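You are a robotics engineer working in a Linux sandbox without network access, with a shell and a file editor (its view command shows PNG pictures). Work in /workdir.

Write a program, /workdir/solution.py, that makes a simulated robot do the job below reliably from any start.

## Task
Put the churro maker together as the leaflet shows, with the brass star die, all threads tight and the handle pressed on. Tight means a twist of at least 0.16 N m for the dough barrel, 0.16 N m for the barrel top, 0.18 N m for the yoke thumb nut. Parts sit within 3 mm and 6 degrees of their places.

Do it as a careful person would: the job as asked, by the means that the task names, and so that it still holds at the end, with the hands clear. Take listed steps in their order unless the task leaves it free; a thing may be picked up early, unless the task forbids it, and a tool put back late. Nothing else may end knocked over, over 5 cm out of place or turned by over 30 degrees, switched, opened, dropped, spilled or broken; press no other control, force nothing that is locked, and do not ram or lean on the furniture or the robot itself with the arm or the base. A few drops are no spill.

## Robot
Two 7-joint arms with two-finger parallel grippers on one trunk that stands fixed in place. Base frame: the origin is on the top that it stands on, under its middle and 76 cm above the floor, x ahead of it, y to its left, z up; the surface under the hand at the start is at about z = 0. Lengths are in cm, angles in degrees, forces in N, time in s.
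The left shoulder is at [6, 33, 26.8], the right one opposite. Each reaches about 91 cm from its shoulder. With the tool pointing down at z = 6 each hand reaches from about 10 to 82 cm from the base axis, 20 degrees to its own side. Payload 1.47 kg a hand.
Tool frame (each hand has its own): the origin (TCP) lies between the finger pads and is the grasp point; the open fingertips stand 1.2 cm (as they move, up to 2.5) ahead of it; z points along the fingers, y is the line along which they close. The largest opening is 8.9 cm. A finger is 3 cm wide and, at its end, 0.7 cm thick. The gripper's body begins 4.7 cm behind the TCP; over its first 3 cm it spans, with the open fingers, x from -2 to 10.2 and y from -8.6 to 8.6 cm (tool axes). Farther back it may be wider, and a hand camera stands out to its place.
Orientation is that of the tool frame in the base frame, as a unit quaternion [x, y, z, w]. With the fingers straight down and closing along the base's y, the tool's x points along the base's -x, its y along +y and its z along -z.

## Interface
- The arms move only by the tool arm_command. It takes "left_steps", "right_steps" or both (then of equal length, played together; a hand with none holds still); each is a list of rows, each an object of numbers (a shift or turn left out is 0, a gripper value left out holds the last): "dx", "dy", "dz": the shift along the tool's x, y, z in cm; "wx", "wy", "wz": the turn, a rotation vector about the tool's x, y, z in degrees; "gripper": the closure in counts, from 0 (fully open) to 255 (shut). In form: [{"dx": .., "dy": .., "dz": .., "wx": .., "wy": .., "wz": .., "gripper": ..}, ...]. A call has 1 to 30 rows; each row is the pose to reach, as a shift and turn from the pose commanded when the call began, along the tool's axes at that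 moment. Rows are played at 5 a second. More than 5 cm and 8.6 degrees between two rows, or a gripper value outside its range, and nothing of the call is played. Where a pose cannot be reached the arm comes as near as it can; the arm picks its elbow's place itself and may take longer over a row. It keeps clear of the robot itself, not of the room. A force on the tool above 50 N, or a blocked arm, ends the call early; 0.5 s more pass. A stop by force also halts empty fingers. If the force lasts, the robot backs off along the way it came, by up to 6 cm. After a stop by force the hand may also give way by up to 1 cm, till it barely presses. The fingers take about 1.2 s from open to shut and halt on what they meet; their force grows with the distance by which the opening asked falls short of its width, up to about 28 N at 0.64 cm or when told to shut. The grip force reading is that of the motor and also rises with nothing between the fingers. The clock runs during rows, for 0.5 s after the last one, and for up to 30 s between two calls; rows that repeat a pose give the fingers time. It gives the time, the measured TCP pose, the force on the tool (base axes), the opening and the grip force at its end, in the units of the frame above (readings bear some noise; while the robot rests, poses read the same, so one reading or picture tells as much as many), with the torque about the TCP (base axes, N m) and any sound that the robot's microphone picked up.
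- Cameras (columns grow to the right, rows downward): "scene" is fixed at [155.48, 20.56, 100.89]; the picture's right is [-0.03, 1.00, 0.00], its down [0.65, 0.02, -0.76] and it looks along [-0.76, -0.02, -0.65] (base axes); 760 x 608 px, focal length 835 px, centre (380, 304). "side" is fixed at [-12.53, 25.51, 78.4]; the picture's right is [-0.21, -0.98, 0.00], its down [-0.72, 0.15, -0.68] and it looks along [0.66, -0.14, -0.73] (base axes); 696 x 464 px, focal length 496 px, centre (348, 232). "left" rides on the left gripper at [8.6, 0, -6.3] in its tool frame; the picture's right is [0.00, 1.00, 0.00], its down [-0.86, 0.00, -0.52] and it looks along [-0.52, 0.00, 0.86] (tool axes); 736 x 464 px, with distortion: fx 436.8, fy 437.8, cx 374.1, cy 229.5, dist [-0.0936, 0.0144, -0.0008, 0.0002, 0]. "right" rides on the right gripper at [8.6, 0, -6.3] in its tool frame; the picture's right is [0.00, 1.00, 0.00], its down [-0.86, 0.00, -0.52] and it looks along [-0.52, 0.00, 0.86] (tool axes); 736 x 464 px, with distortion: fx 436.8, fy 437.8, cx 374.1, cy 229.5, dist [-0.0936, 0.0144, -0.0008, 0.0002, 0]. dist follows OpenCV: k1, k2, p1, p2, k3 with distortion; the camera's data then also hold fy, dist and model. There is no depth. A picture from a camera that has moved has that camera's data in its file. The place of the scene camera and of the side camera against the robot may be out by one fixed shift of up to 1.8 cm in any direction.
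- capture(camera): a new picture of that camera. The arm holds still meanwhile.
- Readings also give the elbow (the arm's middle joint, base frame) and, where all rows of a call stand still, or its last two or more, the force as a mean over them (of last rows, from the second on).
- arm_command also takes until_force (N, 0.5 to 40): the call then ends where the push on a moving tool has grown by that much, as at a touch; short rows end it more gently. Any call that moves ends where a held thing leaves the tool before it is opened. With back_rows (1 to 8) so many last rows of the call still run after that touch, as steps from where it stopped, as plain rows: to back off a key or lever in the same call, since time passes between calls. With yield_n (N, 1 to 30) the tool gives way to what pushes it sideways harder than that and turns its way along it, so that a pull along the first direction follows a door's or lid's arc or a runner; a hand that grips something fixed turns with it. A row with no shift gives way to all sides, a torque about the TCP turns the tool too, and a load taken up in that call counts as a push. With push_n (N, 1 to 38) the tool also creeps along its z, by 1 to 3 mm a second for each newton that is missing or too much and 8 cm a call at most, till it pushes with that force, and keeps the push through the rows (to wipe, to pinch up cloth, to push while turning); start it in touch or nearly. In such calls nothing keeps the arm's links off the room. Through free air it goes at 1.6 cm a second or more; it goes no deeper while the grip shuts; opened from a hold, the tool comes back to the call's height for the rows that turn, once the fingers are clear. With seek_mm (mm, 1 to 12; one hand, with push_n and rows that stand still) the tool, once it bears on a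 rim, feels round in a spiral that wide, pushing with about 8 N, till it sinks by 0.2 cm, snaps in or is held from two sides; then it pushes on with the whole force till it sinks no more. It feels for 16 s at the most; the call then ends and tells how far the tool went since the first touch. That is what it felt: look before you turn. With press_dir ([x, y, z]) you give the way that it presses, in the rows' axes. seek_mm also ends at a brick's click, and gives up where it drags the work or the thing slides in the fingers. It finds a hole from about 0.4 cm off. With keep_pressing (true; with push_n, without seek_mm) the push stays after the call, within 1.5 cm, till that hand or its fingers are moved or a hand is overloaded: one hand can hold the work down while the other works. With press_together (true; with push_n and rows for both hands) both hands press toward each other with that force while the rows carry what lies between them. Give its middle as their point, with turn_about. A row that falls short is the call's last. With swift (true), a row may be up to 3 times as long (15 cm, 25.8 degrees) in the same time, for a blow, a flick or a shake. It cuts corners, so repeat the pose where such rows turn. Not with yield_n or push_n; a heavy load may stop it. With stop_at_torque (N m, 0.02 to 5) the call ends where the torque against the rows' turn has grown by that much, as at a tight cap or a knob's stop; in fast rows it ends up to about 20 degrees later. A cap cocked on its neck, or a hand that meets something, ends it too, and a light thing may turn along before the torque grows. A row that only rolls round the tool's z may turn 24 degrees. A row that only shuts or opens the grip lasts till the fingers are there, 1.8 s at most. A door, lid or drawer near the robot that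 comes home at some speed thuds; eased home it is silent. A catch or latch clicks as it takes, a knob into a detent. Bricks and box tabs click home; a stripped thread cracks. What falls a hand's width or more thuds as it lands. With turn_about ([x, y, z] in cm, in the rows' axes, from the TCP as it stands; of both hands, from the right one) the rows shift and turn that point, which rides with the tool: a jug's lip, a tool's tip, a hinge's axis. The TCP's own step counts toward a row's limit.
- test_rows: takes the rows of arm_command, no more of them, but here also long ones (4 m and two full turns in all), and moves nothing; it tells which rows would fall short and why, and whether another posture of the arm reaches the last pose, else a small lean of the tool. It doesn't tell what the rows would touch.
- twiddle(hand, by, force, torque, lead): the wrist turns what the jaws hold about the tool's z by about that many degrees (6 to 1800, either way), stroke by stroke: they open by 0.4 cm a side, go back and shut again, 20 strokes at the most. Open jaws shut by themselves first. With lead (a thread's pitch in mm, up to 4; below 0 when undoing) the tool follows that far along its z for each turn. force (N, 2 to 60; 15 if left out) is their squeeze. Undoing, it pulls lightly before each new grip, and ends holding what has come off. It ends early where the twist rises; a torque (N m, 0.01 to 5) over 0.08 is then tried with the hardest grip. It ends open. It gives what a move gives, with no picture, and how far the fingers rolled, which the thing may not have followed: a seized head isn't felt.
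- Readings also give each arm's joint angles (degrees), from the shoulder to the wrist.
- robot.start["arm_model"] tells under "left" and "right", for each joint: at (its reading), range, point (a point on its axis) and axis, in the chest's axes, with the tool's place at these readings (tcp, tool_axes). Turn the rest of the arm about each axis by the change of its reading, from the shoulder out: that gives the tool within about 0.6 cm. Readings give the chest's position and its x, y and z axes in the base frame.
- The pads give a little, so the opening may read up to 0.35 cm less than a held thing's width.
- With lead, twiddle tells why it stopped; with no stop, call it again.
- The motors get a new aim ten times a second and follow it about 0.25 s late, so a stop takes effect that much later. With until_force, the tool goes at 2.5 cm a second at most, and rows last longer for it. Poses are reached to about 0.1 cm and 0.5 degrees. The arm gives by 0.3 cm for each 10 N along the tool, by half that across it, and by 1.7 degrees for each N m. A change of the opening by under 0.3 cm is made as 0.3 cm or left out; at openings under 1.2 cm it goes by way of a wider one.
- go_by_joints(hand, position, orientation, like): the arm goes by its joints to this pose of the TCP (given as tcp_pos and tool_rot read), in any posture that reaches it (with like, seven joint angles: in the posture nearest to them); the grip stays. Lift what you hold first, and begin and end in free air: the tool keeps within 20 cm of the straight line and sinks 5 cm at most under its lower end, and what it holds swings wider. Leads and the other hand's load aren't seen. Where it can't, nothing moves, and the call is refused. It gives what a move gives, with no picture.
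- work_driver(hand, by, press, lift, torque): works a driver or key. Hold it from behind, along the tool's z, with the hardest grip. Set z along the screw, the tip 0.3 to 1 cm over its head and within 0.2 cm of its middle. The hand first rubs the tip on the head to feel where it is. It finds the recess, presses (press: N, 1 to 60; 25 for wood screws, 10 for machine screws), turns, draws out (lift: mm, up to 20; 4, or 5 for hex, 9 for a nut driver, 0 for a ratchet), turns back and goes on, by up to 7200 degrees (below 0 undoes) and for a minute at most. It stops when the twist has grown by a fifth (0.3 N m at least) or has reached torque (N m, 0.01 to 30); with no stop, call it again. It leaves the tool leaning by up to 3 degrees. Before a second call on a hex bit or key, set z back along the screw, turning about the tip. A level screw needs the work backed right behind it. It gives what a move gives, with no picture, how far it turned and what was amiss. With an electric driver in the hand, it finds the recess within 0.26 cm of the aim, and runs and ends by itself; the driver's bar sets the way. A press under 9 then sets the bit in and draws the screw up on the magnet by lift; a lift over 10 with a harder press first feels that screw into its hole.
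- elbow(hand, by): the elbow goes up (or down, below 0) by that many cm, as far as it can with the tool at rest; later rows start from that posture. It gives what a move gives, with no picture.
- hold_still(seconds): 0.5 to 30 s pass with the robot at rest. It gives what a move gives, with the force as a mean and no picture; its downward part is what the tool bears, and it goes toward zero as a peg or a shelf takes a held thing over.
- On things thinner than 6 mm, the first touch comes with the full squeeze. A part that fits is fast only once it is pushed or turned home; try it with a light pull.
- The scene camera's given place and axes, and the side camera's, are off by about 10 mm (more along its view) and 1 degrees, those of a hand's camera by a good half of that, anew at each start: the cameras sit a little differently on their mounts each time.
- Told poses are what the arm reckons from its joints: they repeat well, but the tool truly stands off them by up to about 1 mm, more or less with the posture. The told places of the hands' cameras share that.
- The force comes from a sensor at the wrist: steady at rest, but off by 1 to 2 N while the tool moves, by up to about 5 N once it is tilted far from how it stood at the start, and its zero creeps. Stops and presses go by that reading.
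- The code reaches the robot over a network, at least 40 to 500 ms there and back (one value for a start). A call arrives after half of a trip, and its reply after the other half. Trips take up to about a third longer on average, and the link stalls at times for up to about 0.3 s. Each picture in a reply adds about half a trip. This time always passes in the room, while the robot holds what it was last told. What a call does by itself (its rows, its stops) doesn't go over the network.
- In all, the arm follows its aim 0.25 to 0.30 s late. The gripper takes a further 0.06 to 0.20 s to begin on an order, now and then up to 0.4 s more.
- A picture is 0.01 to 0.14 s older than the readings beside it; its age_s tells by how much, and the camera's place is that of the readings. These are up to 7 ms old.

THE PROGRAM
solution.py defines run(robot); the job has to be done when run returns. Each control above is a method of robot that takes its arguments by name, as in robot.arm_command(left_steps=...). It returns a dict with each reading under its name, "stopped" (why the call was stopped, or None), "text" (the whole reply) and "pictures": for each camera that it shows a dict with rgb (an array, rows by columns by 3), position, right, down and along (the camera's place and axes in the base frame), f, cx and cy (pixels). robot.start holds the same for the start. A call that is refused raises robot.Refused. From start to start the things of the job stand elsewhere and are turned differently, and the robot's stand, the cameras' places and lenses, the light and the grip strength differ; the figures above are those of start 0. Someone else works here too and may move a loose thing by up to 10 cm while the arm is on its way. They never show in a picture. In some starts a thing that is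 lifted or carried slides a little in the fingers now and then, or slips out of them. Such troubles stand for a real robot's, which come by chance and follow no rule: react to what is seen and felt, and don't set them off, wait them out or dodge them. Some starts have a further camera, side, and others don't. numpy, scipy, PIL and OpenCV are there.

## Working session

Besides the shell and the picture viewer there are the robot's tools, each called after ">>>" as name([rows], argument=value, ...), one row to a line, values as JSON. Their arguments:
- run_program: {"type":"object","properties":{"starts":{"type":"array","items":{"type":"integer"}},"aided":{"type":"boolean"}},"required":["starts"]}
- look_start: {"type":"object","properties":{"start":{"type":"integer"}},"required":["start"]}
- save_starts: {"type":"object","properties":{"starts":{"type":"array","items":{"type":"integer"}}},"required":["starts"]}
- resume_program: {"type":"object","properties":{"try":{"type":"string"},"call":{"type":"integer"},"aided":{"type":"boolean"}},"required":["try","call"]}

Start 0 reads:
clock: 0.0
left_tcp_pos: [51.49, 33.83, 31.86]
left_tool_rot: [-0.001, 1.0, 0.0, 0.0]
left_contact_force: [0.0, 0.0, 0.0]
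left_torque: [0.0, 0.0, 0.0]
left_opening: 8.88
left_finger_force: 0.1
left_joint angles: [97.2, -43.3, -70.6, 104.5, -40.4, 92.2, -148.8]
left_elbow: [13.29, 51.1, 49.3]
right_tcp_pos: [38.39, -7.75, 33.09]
right_tool_rot: [0.0, 1.0, 0.0, 0.0]
right_contact_force: [0.0, 0.0, 0.0]
right_torque: [0.0, 0.0, 0.0]
right_opening: 8.88
right_finger_force: 0.0
right_joint angles: [42.2, -13.3, -3.8, 114.0, -0.9, 79.3, -141.2]
right_elbow: [5.0, -34.41, 56.51]
chest position: [0.0, -0.0, 26.8]
chest axes: [[1.0, 0.0, 0.0], [0.0, 1.0, 0.0], [0.0, 0.0, 1.0]]
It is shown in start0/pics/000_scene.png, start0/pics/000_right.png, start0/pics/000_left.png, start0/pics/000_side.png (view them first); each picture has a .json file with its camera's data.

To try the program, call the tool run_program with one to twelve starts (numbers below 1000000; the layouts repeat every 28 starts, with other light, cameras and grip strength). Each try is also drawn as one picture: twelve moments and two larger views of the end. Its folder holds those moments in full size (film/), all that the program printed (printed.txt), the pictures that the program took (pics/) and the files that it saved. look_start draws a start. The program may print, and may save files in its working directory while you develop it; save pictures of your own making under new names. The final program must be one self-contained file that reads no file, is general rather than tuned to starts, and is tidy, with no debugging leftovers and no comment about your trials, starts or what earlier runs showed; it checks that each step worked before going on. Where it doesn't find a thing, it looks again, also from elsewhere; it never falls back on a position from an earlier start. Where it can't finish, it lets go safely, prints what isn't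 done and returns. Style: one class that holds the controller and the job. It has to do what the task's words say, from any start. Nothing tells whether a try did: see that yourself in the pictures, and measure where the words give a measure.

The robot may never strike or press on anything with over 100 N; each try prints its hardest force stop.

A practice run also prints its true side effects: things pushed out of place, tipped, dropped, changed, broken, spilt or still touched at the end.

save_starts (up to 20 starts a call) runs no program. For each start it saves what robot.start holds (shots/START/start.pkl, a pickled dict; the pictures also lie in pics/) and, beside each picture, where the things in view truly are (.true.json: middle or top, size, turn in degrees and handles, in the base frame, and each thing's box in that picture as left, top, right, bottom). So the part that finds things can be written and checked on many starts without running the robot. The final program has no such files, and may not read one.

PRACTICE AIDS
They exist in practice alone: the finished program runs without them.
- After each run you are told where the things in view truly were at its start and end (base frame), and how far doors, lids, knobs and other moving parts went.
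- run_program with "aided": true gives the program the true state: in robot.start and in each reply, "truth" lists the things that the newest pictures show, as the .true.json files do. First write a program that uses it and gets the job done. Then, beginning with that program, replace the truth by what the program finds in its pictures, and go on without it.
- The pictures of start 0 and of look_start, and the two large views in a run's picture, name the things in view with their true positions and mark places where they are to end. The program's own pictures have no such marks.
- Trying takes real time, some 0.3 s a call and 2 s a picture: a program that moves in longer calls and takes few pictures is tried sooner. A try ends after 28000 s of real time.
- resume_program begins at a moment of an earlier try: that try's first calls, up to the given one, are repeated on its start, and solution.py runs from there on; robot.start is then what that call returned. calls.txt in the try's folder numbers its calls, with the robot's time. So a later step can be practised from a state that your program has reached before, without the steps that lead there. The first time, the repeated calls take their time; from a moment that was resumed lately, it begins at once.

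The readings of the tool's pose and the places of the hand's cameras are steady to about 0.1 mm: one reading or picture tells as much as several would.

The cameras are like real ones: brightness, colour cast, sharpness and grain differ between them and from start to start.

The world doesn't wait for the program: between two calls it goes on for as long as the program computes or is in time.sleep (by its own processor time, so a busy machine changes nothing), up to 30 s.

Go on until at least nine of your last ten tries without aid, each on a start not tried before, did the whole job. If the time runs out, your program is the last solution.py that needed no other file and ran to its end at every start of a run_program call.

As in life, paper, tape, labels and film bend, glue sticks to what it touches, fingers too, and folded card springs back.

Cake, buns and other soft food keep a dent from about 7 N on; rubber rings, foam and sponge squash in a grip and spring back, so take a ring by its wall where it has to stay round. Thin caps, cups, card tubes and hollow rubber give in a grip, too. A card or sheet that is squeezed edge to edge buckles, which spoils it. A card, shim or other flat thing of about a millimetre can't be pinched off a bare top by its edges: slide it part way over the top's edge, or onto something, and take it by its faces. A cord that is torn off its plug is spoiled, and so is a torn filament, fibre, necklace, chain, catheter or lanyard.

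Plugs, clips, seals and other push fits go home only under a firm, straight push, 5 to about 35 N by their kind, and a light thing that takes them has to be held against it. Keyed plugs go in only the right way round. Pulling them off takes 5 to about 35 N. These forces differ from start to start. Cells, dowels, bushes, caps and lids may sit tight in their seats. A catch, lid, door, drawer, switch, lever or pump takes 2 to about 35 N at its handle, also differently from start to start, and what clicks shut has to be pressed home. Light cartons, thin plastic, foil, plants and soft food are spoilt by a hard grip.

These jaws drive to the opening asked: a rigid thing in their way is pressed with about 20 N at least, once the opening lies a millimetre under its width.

```bash
cd /workdir; ls -laR . | head -50; cat start0/pics/*.json; nproc; free -g; python3 -V
```

```text
.:
total 16
drwxr-xr-x  4 agent agent 4096 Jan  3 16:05 .
drwxr-xr-x 22 root  root  4096 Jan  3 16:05 ..
drwxr-xr-x  2 agent agent 4096 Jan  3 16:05 pics
drwxr-xr-x  3 agent agent 4096 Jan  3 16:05 start0

./pics:
total 8
drwxr-xr-x 2 agent agent 4096 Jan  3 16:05 .
drwxr-xr-x 4 agent agent 4096 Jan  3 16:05 ..

./start0:
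total 12
drwxr-xr-x 3 agent agent 4096 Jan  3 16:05 .
drwxr-xr-x 4 agent agent 4096 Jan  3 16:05 ..
drwxr-xr-x 2 agent agent 4096 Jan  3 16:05 pics

./start0/pics:
total 2260
drwxr-xr-x 2 agent agent   4096 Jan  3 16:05 .
drwxr-xr-x 3 agent agent   4096 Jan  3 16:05 ..
-rw-r--r-- 1 agent agent    268 Jan  1  1970 000_left.json
-rw-r--r-- 1 agent agent 552538 Jan  1  1970 000_left.png
-rw-r--r-- 1 agent agent    271 Jan  1  1970 000_right.json
-rw-r--r-- 1 agent agent 517587 Jan  1  1970 000_right.png
-rw-r--r-- 1 agent agent    195 Jan  1  1970 000_scene.json
-rw-r--r-- 1 agent agent 693422 Jan  1  1970 000_scene.png
-rw-r--r-- 1 agent agent    194 Jan  1  1970 000_side.json
-rw-r--r-- 1 agent agent 519617 Jan  1  1970 000_side.png
{"position": [42.88, 33.88, 38.22], "right": [-0.0001, 1.0, -0.0002], "down": [0.856, 0.0002, 0.5169], "along": [0.5169, -0.0, -0.856], "f": 436.8, "cx": 374.1, "cy": 229.5, "fy": 437.8, "dist": [-0.0936, 0.0144, -0.0008, 0.0002, 0], "model": "radial", "age_s": 0.023}{"position": [29.84, -7.85, 39.4], "right": [0.0017, 1.0, -0.0001], "down": [0.8561, -0.0014, 0.5167], "along": [0.5167, -0.001, -0.8561], "f": 436.8, "cx": 374.1, "cy": 229.5, "fy": 437.8, "dist": [-0.0936, 0.0144, -0.0008, 0.0002, 0], "model": "radial", "age_s": 0.017}{"position": [155.48, 20.56, 100.89], "right": [-0.0315, 0.9995, 0.0], "down": [0.6462, 0.0204, -0.7629], "along": [-0.7625, -0.024, -0.6465], "f": 835.2, "cx": 380.0, "cy": 304.0, "age_s": 0.03}{"position": [-12.53, 25.51, 78.4], "right": [-0.2082, -0.9781, 0.0], "down": [-0.7189, 0.1531, -0.678], "along": [0.6632, -0.1412, -0.735], "f": 496.3, "cx": 348.0, "cy": 232.0, "age_s": 0.023}2
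               total        used        free      shared  buff/cache   available
Mem:               3           0           3           0           0           3
Swap:              0           0           0
Python 3.13.15
```

View /workdir/start0/pics/000_scene.png

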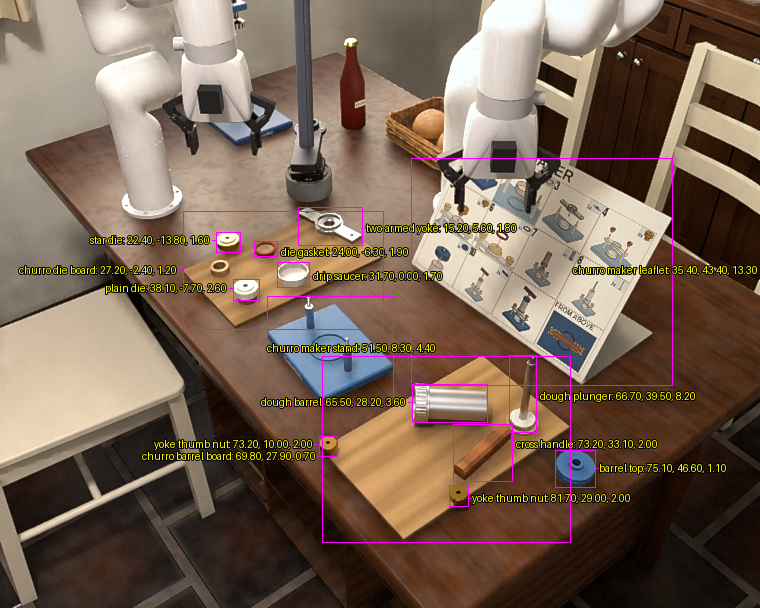

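View /workdir/start0/pics/000_right.png

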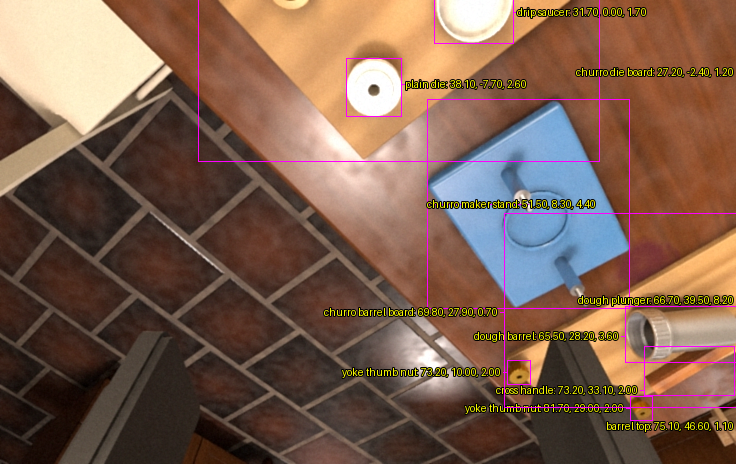

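View /workdir/start0/pics/000_left.png

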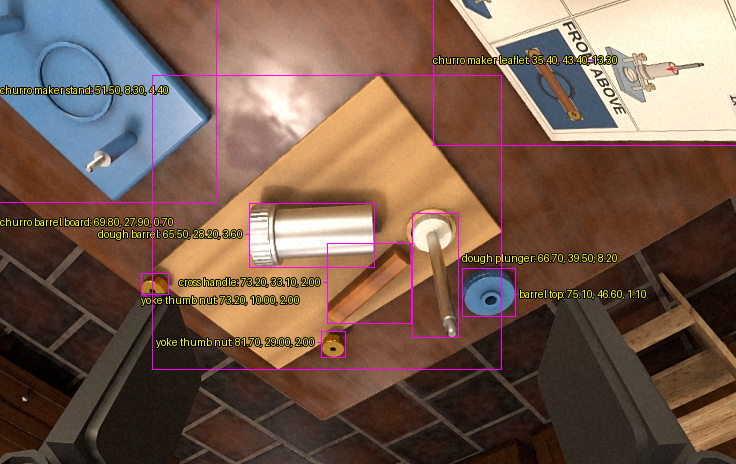

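View /workdir/start0/pics/000_side.png

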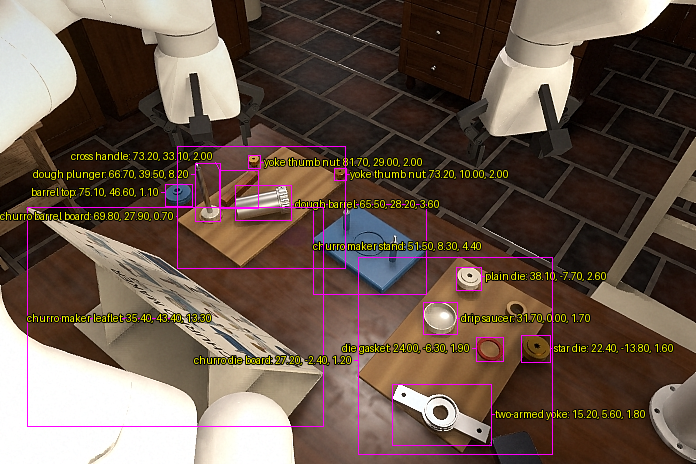

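>>> save_starts(starts=[0,1,2,3,4,5,6,7,8,9,10,11,12,13,14,15,16,17,18,19])

```text
shots/0: start.pkl, pics/000_scene.true.json, pics/000_right.true.json, pics/000_left.true.json, pics/000_side.true.json
shots/1: start.pkl, pics/000_scene.true.json, pics/000_right.true.json, pics/000_left.true.json, pics/000_side.true.json
shots/2: start.pkl, pics/000_scene.true.json, pics/000_right.true.json, pics/000_left.true.json, pics/000_side.true.json
shots/3: start.pkl, pics/000_scene.true.json, pics/000_right.true.json, pics/000_left.true.json, pics/000_side.true.json
shots/4: start.pkl, pics/000_scene.true.json, pics/000_right.true.json, pics/000_left.true.json, pics/000_side.true.json
shots/5: start.pkl, pics/000_scene.true.json, pics/000_right.true.json, pics/000_left.true.json, pics/000_side.true.json
shots/6: start.pkl, pics/000_scene.true.json, pics/000_right.true.json, pics/000_left.true.json, pics/000_side.true.json
shots/7: start.pkl, pics/000_scene.true.json, pics/000_right.true.json, pics/000_left.true.json, pics/000_side.true.json
shots/8: start.pkl, pics/000_scene.true.json, pics/000_right.true.json, pics/000_left.true.json, pics/000_side.true.json
shots/9: start.pkl, pics/000_scene.true.json, pics/000_right.true.json, pics/000_left.true.json, pics/000_side.true.json
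shots/10: start.pkl, pics/000_scene.true.json, pics/000_right.true.json, pics/000_left.true.json, pics/000_side.true.json
shots/11: start.pkl, pics/000_scene.true.json, pics/000_right.true.json, pics/000_left.true.json, pics/000_side.true.json
shots/12: start.pkl, pics/000_scene.true.json, pics/000_right.true.json, pics/000_left.true.json, pics/000_side.true.json
shots/13: start.pkl, pics/000_scene.true.json, pics/000_right.true.json, pics/000_left.true.json, pics/000_side.true.json
shots/14: start.pkl, pics/000_scene.true.json, pics/000_right.true.json, pics/000_left.true.json, pics/000_side.true.json
shots/15: start.pkl, pics/000_scene.true.json, pics/000_right.true.json, pics/000_left.true.json, pics/000_side.true.json
shots/16: start.pkl, pics/000_scene.true.json, pics/000_right.true.json, pics/000_left.true.json, pics/000_side.true.json
shots/17: start.pkl, pics/000_scene.true.json, pics/000_right.true.json, pics/000_left.true.json, pics/000_side.true.json
shots/18: start.pkl, pics/000_scene.true.json, pics/000_right.true.json, pics/000_left.true.json, pics/000_side.true.json
shots/19: start.pkl, pics/000_scene.true.json, pics/000_right.true.json, pics/000_left.true.json, pics/000_side.true.json
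```

>>> save_starts(starts=[20,21,22,23,24,25,26,27])

```text
shots/20: start.pkl, pics/000_scene.true.json, pics/000_right.true.json, pics/000_left.true.json, pics/000_side.true.json
shots/21: start.pkl, pics/000_scene.true.json, pics/000_right.true.json, pics/000_left.true.json, pics/000_side.true.json
shots/22: start.pkl, pics/000_scene.true.json, pics/000_right.true.json, pics/000_left.true.json, pics/000_side.true.json
shots/23: start.pkl, pics/000_scene.true.json, pics/000_right.true.json, pics/000_left.true.json, pics/000_side.true.json
shots/24: start.pkl, pics/000_scene.true.json, pics/000_right.true.json, pics/000_left.true.json, pics/000_side.true.json
shots/25: start.pkl, pics/000_scene.true.json, pics/000_right.true.json, pics/000_left.true.json, pics/000_side.true.json
shots/26: start.pkl, pics/000_scene.true.json, pics/000_right.true.json, pics/000_left.true.json, pics/000_side.true.json
shots/27: start.pkl, pics/000_scene.true.json, pics/000_right.true.json, pics/000_left.true.json, pics/000_side.true.json
```

```bash
cd /workdir; ls -la shots/0 shots/0/pics; cat shots/0/pics/000_scene.true.json; echo; python3 -c "
import pickle
d=pickle.load(open('shots/0/start.pkl','rb'))
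for k,v in d.items():
    if k=='pictures':
        for c,p in v.items(): print(c,{a:(b if a!='rgb' else b.shape) for a,b in p.items()})
    else: print(k,repr(v))
"; pip list 2>/dev/null; which gcc g++ cc
```

```text
shots/0:
total 4320
drwxr-xr-x  3 agent agent    4096 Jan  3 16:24 .
drwxr-xr-x 30 agent agent    4096 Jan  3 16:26 ..
drwxr-xr-x  2 agent agent    4096 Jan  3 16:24 pics
-rw-r--r--  1 agent agent 4409331 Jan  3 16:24 start.pkl

shots/0/pics:
total 2304
drwxr-xr-x 2 agent agent   4096 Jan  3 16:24 .
drwxr-xr-x 3 agent agent   4096 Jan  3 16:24 ..
-rw-r--r-- 1 agent agent    268 Jan  1  1970 000_left.json
-rw-r--r-- 1 agent agent 571400 Jan  1  1970 000_left.png
-rw-r--r-- 1 agent agent   2278 Jan  1  1970 000_left.true.json
-rw-r--r-- 1 agent agent    271 Jan  1  1970 000_right.json
-rw-r--r-- 1 agent agent 526102 Jan  1  1970 000_right.png
-rw-r--r-- 1 agent agent   2334 Jan  1  1970 000_right.true.json
-rw-r--r-- 1 agent agent    195 Jan  1  1970 000_scene.json
-rw-r--r-- 1 agent agent 700616 Jan  1  1970 000_scene.png
-rw-r--r-- 1 agent agent   2453 Jan  1  1970 000_scene.true.json
-rw-r--r-- 1 agent agent    194 Jan  1  1970 000_side.json
-rw-r--r-- 1 agent agent 511911 Jan  1  1970 000_side.png
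-rw-r--r-- 1 agent agent   2452 Jan  1  1970 000_side.true.json
{"time_s": 0.0, "things": [{"name": "churro maker stand", "centre": [51.5, 8.3, 4.4], "size": [19.0, 14.0, 8.7], "yaw": 35.0, "tilt": 0, "foot_top_z": [0.0, 8.7], "box": [267, 296, 393, 404]}, {"name": "drip saucer", "centre": [31.7, 0.0, 1.7], "size": [5.8, 5.8, 1.6], "yaw": 39.0, "tilt": 0, "foot_top_z": [0.9, 2.5], "box": [277, 262, 309, 287]}, {"name": "two-armed yoke", "centre": [15.2, 5.6, 1.8], "size": [15.2, 5.8, 1.8], "yaw": 51.0, "tilt": 0, "foot_top_z": [0.9, 2.7], "box": [298, 207, 362, 245]}, {"name": "star die", "centre": [22.4, -13.8, 1.6], "size": [4.4, 4.4, 3.1], "yaw": -142.0, "tilt": 0, "foot_top_z": [0.0, 3.1], "box": [216, 232, 240, 252]}, {"name": "die gasket", "centre": [24.0, -6.3, 1.9], "size": [4.4, 4.4, 0.5], "yaw": 39.0, "tilt": 0, "foot_top_z": [1.6, 2.1], "box": [254, 241, 277, 256]}, {"name": "dough plunger", "centre": [66.7, 39.5, 8.2], "size": [3.9, 3.9, 14.6], "yaw": 39.0, "tilt": 0, "foot_top_z": [0.9, 15.5], "box": [509, 355, 536, 432]}, {"name": "yoke thumb nut", "centre": [73.2, 10.0, 2.0], "size": [2.6, 2.6, 2.2], "yaw": 56.0, "tilt": 0, "foot_top_z": [0.9, 3.1], "box": [319, 436, 337, 456]}, {"name": "yoke thumb nut", "centre": [81.7, 29.0, 2.0], "size": [2.6, 2.6, 2.2], "yaw": -153.0, "tilt": 0, "foot_top_z": [0.9, 3.1], "box": [449, 485, 468, 506]}, {"name": "dough barrel", "centre": [65.5, 28.2, 3.6], "size": [5.8, 5.8, 11.0], "yaw": 91.0, "tilt": 94, "foot_top_z": [0.4, 6.8], "box": [412, 384, 487, 422]}, {"name": "barrel top", "centre": [75.1, 46.6, 1.1], "size": [5.6, 5.6, 2.2], "yaw": -29.0, "tilt": 0, "foot_top_z": [0.0, 2.2], "box": [555, 450, 595, 487]}, {"name": "cross handle", "centre": [73.2, 33.1, 2.0], "size": [11.0, 2.2, 2.2], "yaw": -42.0, "tilt": 0, "foot_top_z":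 [0.9, 3.1], "box": [453, 424, 512, 481]}, {"name": "churro maker leaflet", "centre": [35.4, 43.4, 13.3], "size": [42.0, 19.3, 26.5], "yaw": 42.0, "tilt": 0, "foot_top_z": [0.0, 26.5], "box": [411, 158, 672, 385]}, {"name": "plain die", "centre": [38.1, -7.7, 2.6], "size": [4.4, 4.4, 3.1], "yaw": 39.0, "tilt": 0, "foot_top_z": [1.0, 4.1], "box": [233, 279, 259, 300]}, {"name": "churro die board", "centre": [27.2, -2.4, 1.2], "size": [20.0, 33.0, 2.4], "yaw": 39.0, "tilt": 0, "foot_top_z": [0.0, 2.4], "box": [183, 211, 383, 329]}, {"name": "churro barrel board", "centre": [69.8, 27.9, 0.7], "size": [20.0, 33.0, 1.4], "yaw": 39.0, "tilt": 0, "foot_top_z": [0.0, 1.4], "box": [322, 356, 570, 542]}]}
stopped None
text 'clock: 0.0\nleft_tcp_pos: [51.49, 33.83, 31.86]\nleft_tool_rot: [-0.001, 1.0, 0.0, 0.0]\nleft_contact_force: [0.0, 0.0, 0.0]\nleft_torque: [0.0, 0.0, 0.0]\nleft_opening: 8.88\nleft_finger_force: 0.1\nleft_joint angles: [97.2, -43.3, -70.6, 104.5, -40.4, 92.2, -148.8]\nleft_elbow: [13.29, 51.1, 49.3]\nright_tcp_pos: [38.39, -7.75, 33.09]\nright_tool_rot: [0.0, 1.0, 0.0, 0.0]\nright_contact_force: [0.0, 0.0, 0.0]\nright_torque: [0.0, 0.0, 0.0]\nright_opening: 8.88\nright_finger_force: 0.0\nright_joint angles: [42.2, -13.3, -3.8, 114.0, -0.9, 79.3, -141.2]\nright_elbow: [5.0, -34.41, 56.51]\nchest position: [0.0, -0.0, 26.8]\nchest axes: [[1.0, 0.0, 0.0], [0.0, 1.0, 0.0], [0.0, 0.0, 1.0]]'
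clock 0.0
left_tcp_pos [51.49, 33.83, 31.86]
left_tool_rot [-0.001, 1.0, 0.0, 0.0]
left_contact_force [0.0, 0.0, 0.0]
left_torque [0.0, 0.0, 0.0]
left_opening 8.88
left_finger_force 0.1
left_joint angles [97.2, -43.3, -70.6, 104.5, -40.4, 92.2, -148.8]
left_elbow [13.29, 51.1, 49.3]
right_tcp_pos [38.39, -7.75, 33.09]
right_tool_rot [0.0, 1.0, 0.0, 0.0]
right_contact_force [0.0, 0.0, 0.0]
right_torque [0.0, 0.0, 0.0]
right_opening 8.88
right_finger_force 0.0
right_joint angles [42.2, -13.3, -3.8, 114.0, -0.9, 79.3, -141.2]
right_elbow [5.0, -34.41, 56.51]
chest position [0.0, -0.0, 26.8]
chest axes [[1.0, 0.0, 0.0], [0.0, 1.0, 0.0], [0.0, 0.0, 1.0]]
scene {'position': array([155.48,  20.56, 100.89]), 'right': array([-0.0315,  0.9995,  0.    ]), 'down': array([ 0.6462,  0.0204, -0.7629]), 'along': array([-0.7625, -0.024 , -0.6465]), 'f': 835.2, 'cx': 380.0, 'cy': 304.0, 'age_s': 0.03, 'rgb': (608, 760, 3)}
right {'position': array([29.84, -7.85, 39.4 ]), 'right': array([ 1.7e-03,  1.0e+00, -1.0e-04]), 'down': array([ 0.8561, -0.0014,  0.5167]), 'along': array([ 0.5167, -0.001 , -0.8561]), 'f': 436.8, 'cx': 374.1, 'cy': 229.5, 'fy': 437.8, 'dist': array([-0.0936,  0.0144, -0.0008,  0.0002,  0.    ]), 'model': 'radial', 'age_s': 0.017, 'rgb': (464, 736, 3)}
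left {'position': array([42.88, 33.88, 38.22]), 'right': array([-1.e-04,  1.e+00, -2.e-04]), 'down': array([8.560e-01, 2.000e-04, 5.169e-01]), 'along': array([ 0.5169, -0.    , -0.856 ]), 'f': 436.8, 'cx': 374.1, 'cy': 229.5, 'fy': 437.8, 'dist': array([-0.0936,  0.0144, -0.0008,  0.0002,  0.    ]), 'model': 'radial', 'age_s': 0.023, 'rgb': (464, 736, 3)}
side {'position': array([-12.53,  25.51,  78.4 ]), 'right': array([-0.2082, -0.9781,  0.    ]), 'down': array([-0.7189,  0.1531, -0.678 ]), 'along': array([ 0.6632, -0.1412, -0.735 ]), 'f': 496.3, 'cx': 348.0, 'cy': 232.0, 'age_s': 0.023, 'rgb': (464, 696, 3)}
arm_model {'left': {'at': [97.24, -43.33, -70.59, 104.46, -40.37, 92.21, -148.76], 'range': [[-175.0, 175.0], [-116.0, 118.0], [-175.0, 175.0], [-3.0, 181.0], [-175.0, 175.0], [-95.0, 178.0], [-175.0, 175.0]], 'point': [[6.0, 33.0, 0.0], [6.0, 33.0, 0.0], [8.54, 52.94, 21.32], [13.29, 51.06, 22.52], [44.97, 37.75, 29.76], [44.97, 37.75, 29.76], [51.47, 33.82, 20.06]], 'axis': [[0.0, 0.0, -1.0], [0.992, -0.1261, 0.0], [-0.0865, -0.6807, -0.7275], [0.4163, 0.6387, -0.6471], [-0.8548, 0.5174, -0.0392], [0.5178, 0.8555, 0.0002], [-0.0006, 0.0002, 1.0]], 'slides': [False, False, False, False, False, False, False], 'tcp': [51.48, 33.81, 5.08], 'tool_axes': [[-1.0, -0.001, -0.0006], [-0.001, 1.0, -0.0002], [0.0006, -0.0002, -1.0]]}, 'right': {'at': [42.25, -13.33, -3.78, 114.01, -0.89, 79.27, -141.22], 'range': [[-175.0, 175.0], [-116.0, 118.0], [-175.0, 175.0], [-3.0, 181.0], [-175.0, 175.0], [-95.0, 178.0], [-175.0, 175.0]], 'point': [[6.0, -33.0, 0.0], [6.0, -33.0, 0.0], [1.0, -37.54, 28.51], [5.01, -34.37, 29.72], [32.46, -12.51, 30.97], [32.46, -12.51, 30.97], [38.39, -7.75, 21.27]], 'axis': [[0.0, 0.0, 1.0], [-0.6723, 0.7403, 0.0], [-0.1707, -0.155, 0.9731], [-0.6233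, 0.7818, 0.0152], [0.7665, 0.6147, -0.1859], [-0.6257, 0.7801, -0.0001], [0.0004, 0.0002, -1.0]], 'slides': [False, False, False, False, False, False, False], 'tcp': [38.4, -7.75, 6.29], 'tool_axes': [[-1.0, 0.0008, -0.0004], [0.0008, 1.0, 0.0002], [0.0004, 0.0002, -1.0]]}}which: no gcc in (/usr/local/sbin:/usr/local/bin:/usr/sbin:/usr/bin:/sbin:/bin)
which: no g++ in (/usr/local/sbin:/usr/local/bin:/usr/sbin:/usr/bin:/sbin:/bin)
which: no cc in (/usr/local/sbin:/usr/local/bin:/usr/sbin:/usr/bin:/sbin:/bin)
```

```bash
cd /workdir; python3 -c "
import numpy, scipy, cv2, PIL; print(numpy.__version__, scipy.__version__, cv2.__version__, PIL.__version__)"; python3 -c "import torch" ; python3 -c "import matplotlib"; python3 -c "import sklearn"; mkdir -p dev v; cat > dev/tab.py <<'E'
import json,glob
for s in range(28):
    th={}
    for c in ['scene','side','left','right']:
        try: d=json.load(open(f'shots/{s}/pics/000_{c}.true.json'))
        except Exception as e: continue
        for t in d['things']:
            th[(t['name'],tuple(t['centre']))]=t
    print('--',s)
    for k in sorted(th):
        t=th[k]; print('  ',t['name'][:22].ljust(22),t['centre'],t['size'],t['yaw'],t['tilt'],t['foot_top_z'])
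E
python3 dev/tab.py | head -100
```

```text
2.3.5 1.16.1 4.12.0 12.3.0
-- 0
   barrel top             [75.1, 46.6, 1.1] [5.6, 5.6, 2.2] -29.0 0 [0.0, 2.2]
   churro barrel board    [69.8, 27.9, 0.7] [20.0, 33.0, 1.4] 39.0 0 [0.0, 1.4]
   churro die board       [27.2, -2.4, 1.2] [20.0, 33.0, 2.4] 39.0 0 [0.0, 2.4]
   churro maker leaflet   [35.4, 43.4, 13.3] [42.0, 19.3, 26.5] 42.0 0 [0.0, 26.5]
   churro maker stand     [51.5, 8.3, 4.4] [19.0, 14.0, 8.7] 35.0 0 [0.0, 8.7]
   cross handle           [73.2, 33.1, 2.0] [11.0, 2.2, 2.2] -42.0 0 [0.9, 3.1]
   die gasket             [24.0, -6.3, 1.9] [4.4, 4.4, 0.5] 39.0 0 [1.6, 2.1]
   dough barrel           [65.5, 28.2, 3.6] [5.8, 5.8, 11.0] 91.0 94 [0.4, 6.8]
   dough plunger          [66.7, 39.5, 8.2] [3.9, 3.9, 14.6] 39.0 0 [0.9, 15.5]
   drip saucer            [31.7, 0.0, 1.7] [5.8, 5.8, 1.6] 39.0 0 [0.9, 2.5]
   plain die              [38.1, -7.7, 2.6] [4.4, 4.4, 3.1] 39.0 0 [1.0, 4.1]
   star die               [22.4, -13.8, 1.6] [4.4, 4.4, 3.1] -142.0 0 [0.0, 3.1]
   two-armed yoke         [15.2, 5.6, 1.8] [15.2, 5.8, 1.8] 51.0 0 [0.9, 2.7]
   yoke thumb nut         [73.2, 10.0, 2.0] [2.6, 2.6, 2.2] 56.0 0 [0.9, 3.1]
   yoke thumb nut         [81.7, 29.0, 2.0] [2.6, 2.6, 2.2] -153.0 0 [0.9, 3.1]
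-- 1
   barrel top             [79.9, 72.4, 1.1] [5.6, 5.6, 2.2] -95.0 0 [0.0, 2.2]
   churro die board       [35.6, 19.7, 1.2] [20.0, 33.0, 2.4] 55.0 0 [0.0, 2.4]
   churro maker leaflet   [27.2, 68.5, 13.3] [42.0, 19.3, 26.5] 45.0 0 [0.0, 26.5]
   churro maker stand     [53.3, 36.5, 4.4] [19.0, 14.0, 8.7] 32.0 0 [0.0, 8.7]
   cross handle           [64.9, 64.2, 2.0] [11.0, 2.2, 2.2] -133.0 0 [0.9, 3.1]
   die gasket             [33.6, 15.0, 1.9] [4.4, 4.4, 0.5] 55.0 0 [1.6, 2.1]
   dough barrel           [54.7, 64.3, 6.4] [5.8, 5.8, 11.0] 55.0 0 [0.9, 11.9]
   dough plunger          [71.5, 56.5, 8.2] [3.9, 3.9, 14.6] -165.0 0 [0.9, 15.5]
   drip saucer            [39.3, 23.2, 1.7] [5.8, 5.8, 1.6] 55.0 0 [0.9, 2.5]
   plain die              [47.5, 17.5, 2.6] [4.4, 4.4, 3.1] 55.0 0 [1.0, 4.1]
   star die               [46.4, 3.6, 1.6] [4.4, 4.4, 3.1] 105.0 48 [-1.7, 4.9]
   two-armed yoke         [22.3, 26.5, 1.8] [15.2, 5.8, 1.8] 146.0 0 [0.9, 2.7]
   yoke thumb nut         [55.0, 72.7, 2.0] [2.6, 2.6, 2.2] 12.0 0 [0.9, 3.1]
   yoke thumb nut         [66.6, 73.6, 2.0] [2.6, 2.6, 2.2] -140.0 0 [0.9, 3.1]
-- 2
   barrel top             [73.0, 31.9, 2.0] [5.6, 5.6, 2.2] -174.0 0 [0.9, 3.1]
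   churro die board       [29.9, 1.5, 1.2] [20.0, 33.0, 2.4] 39.0 0 [0.0, 2.4]
   churro maker leaflet   [33.9, 51.8, 13.3] [42.0, 19.3, 26.5] 42.0 0 [0.0, 26.5]
   churro maker stand     [46.8, 19.9, 4.4] [19.0, 14.0, 8.7] 32.0 0 [0.0, 8.7]
   cross handle           [83.2, 38.9, 1.1] [11.0, 2.2, 2.2] 127.0 0 [0.0, 2.2]
   die gasket             [26.7, -2.4, 1.9] [4.4, 4.4, 0.5] 39.0 0 [1.6, 2.1]
   dough barrel           [60.2, 39.4, 6.4] [5.8, 5.8, 11.0] 39.0 0 [0.9, 11.9]
   dough plunger          [71.5, 41.5, 8.2] [3.9, 3.9, 14.6] 106.0 0 [0.9, 15.5]
   drip saucer            [34.4, 3.9, 1.7] [5.8, 5.8, 1.6] 39.0 0 [0.9, 2.5]
   plain die              [40.7, -3.8, 2.6] [4.4, 4.4, 3.1] 39.0 0 [1.0, 4.1]
   star die               [30.1, -10.4, 2.5] [4.4, 4.4, 3.1] -160.0 3 [0.8, 4.2]
   two-armed yoke         [18.7, 3.3, 1.8] [15.2, 5.8, 1.8] -140.0 0 [0.9, 2.7]
   yoke thumb nut         [66.1, 26.7, 2.0] [2.6, 2.6, 2.2] 114.0 0 [0.9, 3.1]
   yoke thumb nut         [84.1, 27.1, 2.0] [2.6, 2.6, 2.2] 91.0 0 [0.9, 3.1]
-- 3
   barrel top             [79.3, 29.4, 2.0] [5.6, 5.6, 2.2] 162.0 0 [0.9, 3.1]
   churro barrel board    [71.6, 29.4, 0.7] [20.0, 33.0, 1.4] 36.0 0 [0.0, 1.4]
   churro die board       [29.4, -1.0, 1.2] [20.0, 33.0, 2.4] 36.0 0 [0.0, 2.4]
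   churro maker leaflet   [37.4, 45.8, 13.3] [42.0, 19.3, 26.5] 33.0 0 [0.0, 26.5]
   churro maker stand     [51.5, 16.0, 4.4] [19.0, 14.0, 8.7] 36.0 0 [0.0, 8.7]
   cross handle           [86.4, 22.8, 2.0] [11.0, 2.2, 2.2] 33.0 0 [0.9, 3.1]
   die gasket             [25.9, -4.7, 1.9] [4.4, 4.4, 0.5] 36.0 0 [1.6, 2.1]
   dough barrel           [62.1, 34.9, 6.4] [5.8, 5.8, 11.0] 36.0 0 [0.9, 11.9]
   dough plunger          [74.6, 45.7, 7.3] [3.9, 3.9, 14.6] 44.0 0 [0.0, 14.6]
   drip saucer            [34.0, 1.1, 1.7] [5.8, 5.8, 1.6] 36.0 0 [0.9, 2.5]
   plain die              [39.9, -7.0, 2.6] [4.4, 4.4, 3.1] 36.0 0 [1.0, 4.1]
   star die               [22.2, -15.1, 1.6] [4.4, 4.4, 3.1] 131.0 0 [0.0, 3.1]
   two-armed yoke         [16.0, 7.0, 1.8] [15.2, 5.8, 1.8] -138.0 0 [0.9, 2.7]
   yoke thumb nut         [52.8, 37.5, 1.1] [2.6, 2.6, 2.2] -143.0 66 [-0.9, 3.1]
   yoke thumb nut         [71.6, 22.7, 2.0] [2.6, 2.6, 2.2] -49.0 0 [0.9, 3.1]
-- 4
   barrel top             [59.0, 51.0, 2.0] [5.6, 5.6, 2.2] -10.0 0 [0.9, 3.1]
   churro die board       [29.0, 12.2, 1.2] [20.0, 33.0, 2.4] 56.0 0 [0.0, 2.4]
   churro maker leaflet   [20.9, 61.2, 13.3] [42.0, 19.3, 26.5] 56.0 0 [0.0, 26.5]
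   churro maker stand     [43.8, 30.7, 4.4] [19.0, 14.0, 8.7] 41.0 0 [0.0, 8.7]
   cross handle           [65.0, 64.0, 1.7] [11.0, 2.2, 2.2] -43.0 19 [0.0, 3.4]
   die gasket             [27.1, 7.5, 1.9] [4.4, 4.4, 0.5] 56.0 0 [1.6, 2.1]
   dough barrel           [48.5, 55.8, 3.6] [5.8, 5.8, 11.0] -44.0 94 [0.4, 6.8]
   dough plunger          [55.7, 68.5, 8.2] [3.9, 3.9, 14.6] 172.0 0 [0.9, 15.5]
   drip saucer            [32.6, 15.8, 1.7] [5.8, 5.8, 1.6] 56.0 0 [0.9, 2.5]
   plain die              [41.0, 10.3, 2.6] [4.4, 4.4, 3.1] 56.0 0 [1.0, 4.1]
   star die               [43.0, 0.0, 1.6] [4.4, 4.4, 3.1] 84.0 47 [-1.7, 5.0]
   two-armed yoke         [14.8, 19.2, 1.8] [15.2, 5.8, 1.8] 173.0 0 [0.9, 2.7]
   yoke thumb nut         [55.5, 61.6, 2.0] [2.6, 2.6, 2.2] -86.0 0 [0.9, 3.1]
   yoke thumb nut         [62.4, 41.9, 2.0] [2.6, 2.6, 2.2] 50.0 0 [0.9, 3.1]
-- 5
   barrel top             [85.7, 57.8, 1.1] [5.6, 5.6, 2.2] 117.0 0 [0.0, 2.2]
   churro die board       [35.0, 12.2, 1.2] [20.0, 33.0, 2.4] 48.0 0 [0.0, 2.4]
   churro maker leaflet   [33.2, 60.6, 13.3] [42.0, 19.3, 26.5] 42.0 0 [0.0, 26.5]
   churro maker stand     [50.7, 32.7, 4.4] [19.0, 14.0, 8.7] 51.0 0 [0.0, 8.7]
   cross handle           [80.0, 38.7, 2.0] [11.0, 2.2, 2.2] -146.0 0 [0.9, 3.1]
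   die gasket             [32.4, 7.8, 1.9] [4.4, 4.4, 0.5] 48.0 0 [1.6, 2.1]
   dough barrel           [69.0, 48.4, 3.6] [5.8, 5.8, 11.0] -103.0 94 [0.4, 6.8]
   dough plunger          [61.0, 58.4, 8.2] [3.9, 3.9, 14.6] -173.0 0 [0.9, 15.5]
   drip saucer            [39.2, 15.2, 1.7] [5.8, 5.8, 1.6] 48.0 0 [0.9, 2.5]
   plain die              [46.5, 8.4, 2.6] [4.4, 4.4, 3.1] 48.0 0 [1.0, 4.1]
   star die               [43.1, -5.3, 1.8] [4.4, 4.4, 3.1] -119.0 53 [-1.4, 5.0]
   two-armed yoke         [22.3, 19.6, 1.8] [15.2, 5.8, 1.8] -85.0 0 [0.9, 2.7]
   yoke thumb nut         [63.9, 69.8, 1.1] [2.6, 2.6, 2.2] 108.0 0 [0.0, 2.2]
   yoke thumb nut         [70.9, 60.8, 2.0] [2.6, 2.6, 2.2] 147.0 0 [0.9, 3.1]
-- 6
   barrel top             [65.6, 52.9, 2.0] [5.6, 5.6, 2.2] 167.0 0 [0.9, 3.1]
   churro barrel board    [56.7, 62.7, 0.7] [20.0, 33.0, 1.4] 60.0 0 [0.0, 1.4]
   churro die board       [30.3, 17.9, 1.2] [20.0, 33.0, 2.4] 60.0 0 [0.0, 2.4]
   churro maker leaflet   [19.2, 65.4, 13.3] [42.0, 19.3, 26.5] 67.0 0 [0.0, 26.5]
   churro maker stand     [45.3, 36.0, 4.4] [19.0, 14.0, 8.7] 48.0 0 [0.0, 8.7]
   cross handle           [65.2, 72.8, 1.7] [11.0, 2.2, 2.2] 31.0 6 [0.0, 3.4]
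   die gasket             [28.7, 13.0, 1.9] [4.4, 4.4, 0.5] 60.0 0 [1.6, 2.1]Traceback (most recent call last):
  File "<string>", line 1, in <module>
    import torch
ModuleNotFoundError: No module named 'torch'
Traceback (most recent call last):
  File "<string>", line 1, in <module>
    import matplotlib
ModuleNotFoundError: No module named 'matplotlib'
Traceback (most recent call last):
  File "<string>", line 1, in <module>
    import sklearn
ModuleNotFoundError: No module named 'sklearn'
Traceback (most recent call last):
  File "/workdir/dev/tab.py", line 11, in <module>
    t=th[k]; print('  ',t['name'][:22].ljust(22),t['centre'],t['size'],t['yaw'],t['tilt'],t['foot_top_z'])
             ~~~~~^^^^^^^^^^^^^^^^^^^^^^^^^^^^^^^^^^^^^^^^^^^^^^^^^^^^^^^^^^^^^^^^^^^^^^^^^^^^^^^^^^^^^^^^
BrokenPipeError: [Errno 32] Broken pipe
```

```bash
cd /workdir; cat > dev/mont.py <<'E'
import sys,cv2,numpy as np
def mont(files,cols,w,out):
    ims=[]
    for f in files:
        im=cv2.imread(f) if isinstance(f,str) else f
        im=cv2.resize(im,(w,int(im.shape[0]*w/im.shape[1])),interpolation=cv2.INTER_AREA if im.shape[1]>w else cv2.INTER_CUBIC)
        if isinstance(f,str): cv2.putText(im,f[-32:],(4,14),0,0.45,(0,255,255),1)
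        ims.append(im)
    h=max(i.shape[0] for i in ims)
    ims=[np.pad(i,((0,h-i.shape[0]),(0,0),(0,0))) for i in ims]
    while len(ims)%cols: ims.append(np.zeros_like(ims[0]))
    cv2.imwrite(out,np.vstack([np.hstack(ims[i:i+cols]) for i in range(0,len(ims),cols)]))
if __name__=='__main__':
    mont(sys.argv[4:],int(sys.argv[2]),int(sys.argv[3]),sys.argv[1])
E
python3 dev/mont.py v/a.png 3 640 shots/{1,2,3,4,5,6}/pics/000_scene.png; python3 dev/mont.py v/b.png 3 640 shots/{7,8,9,10,11,12}/pics/000_scene.png
```

```text
(no output)
```

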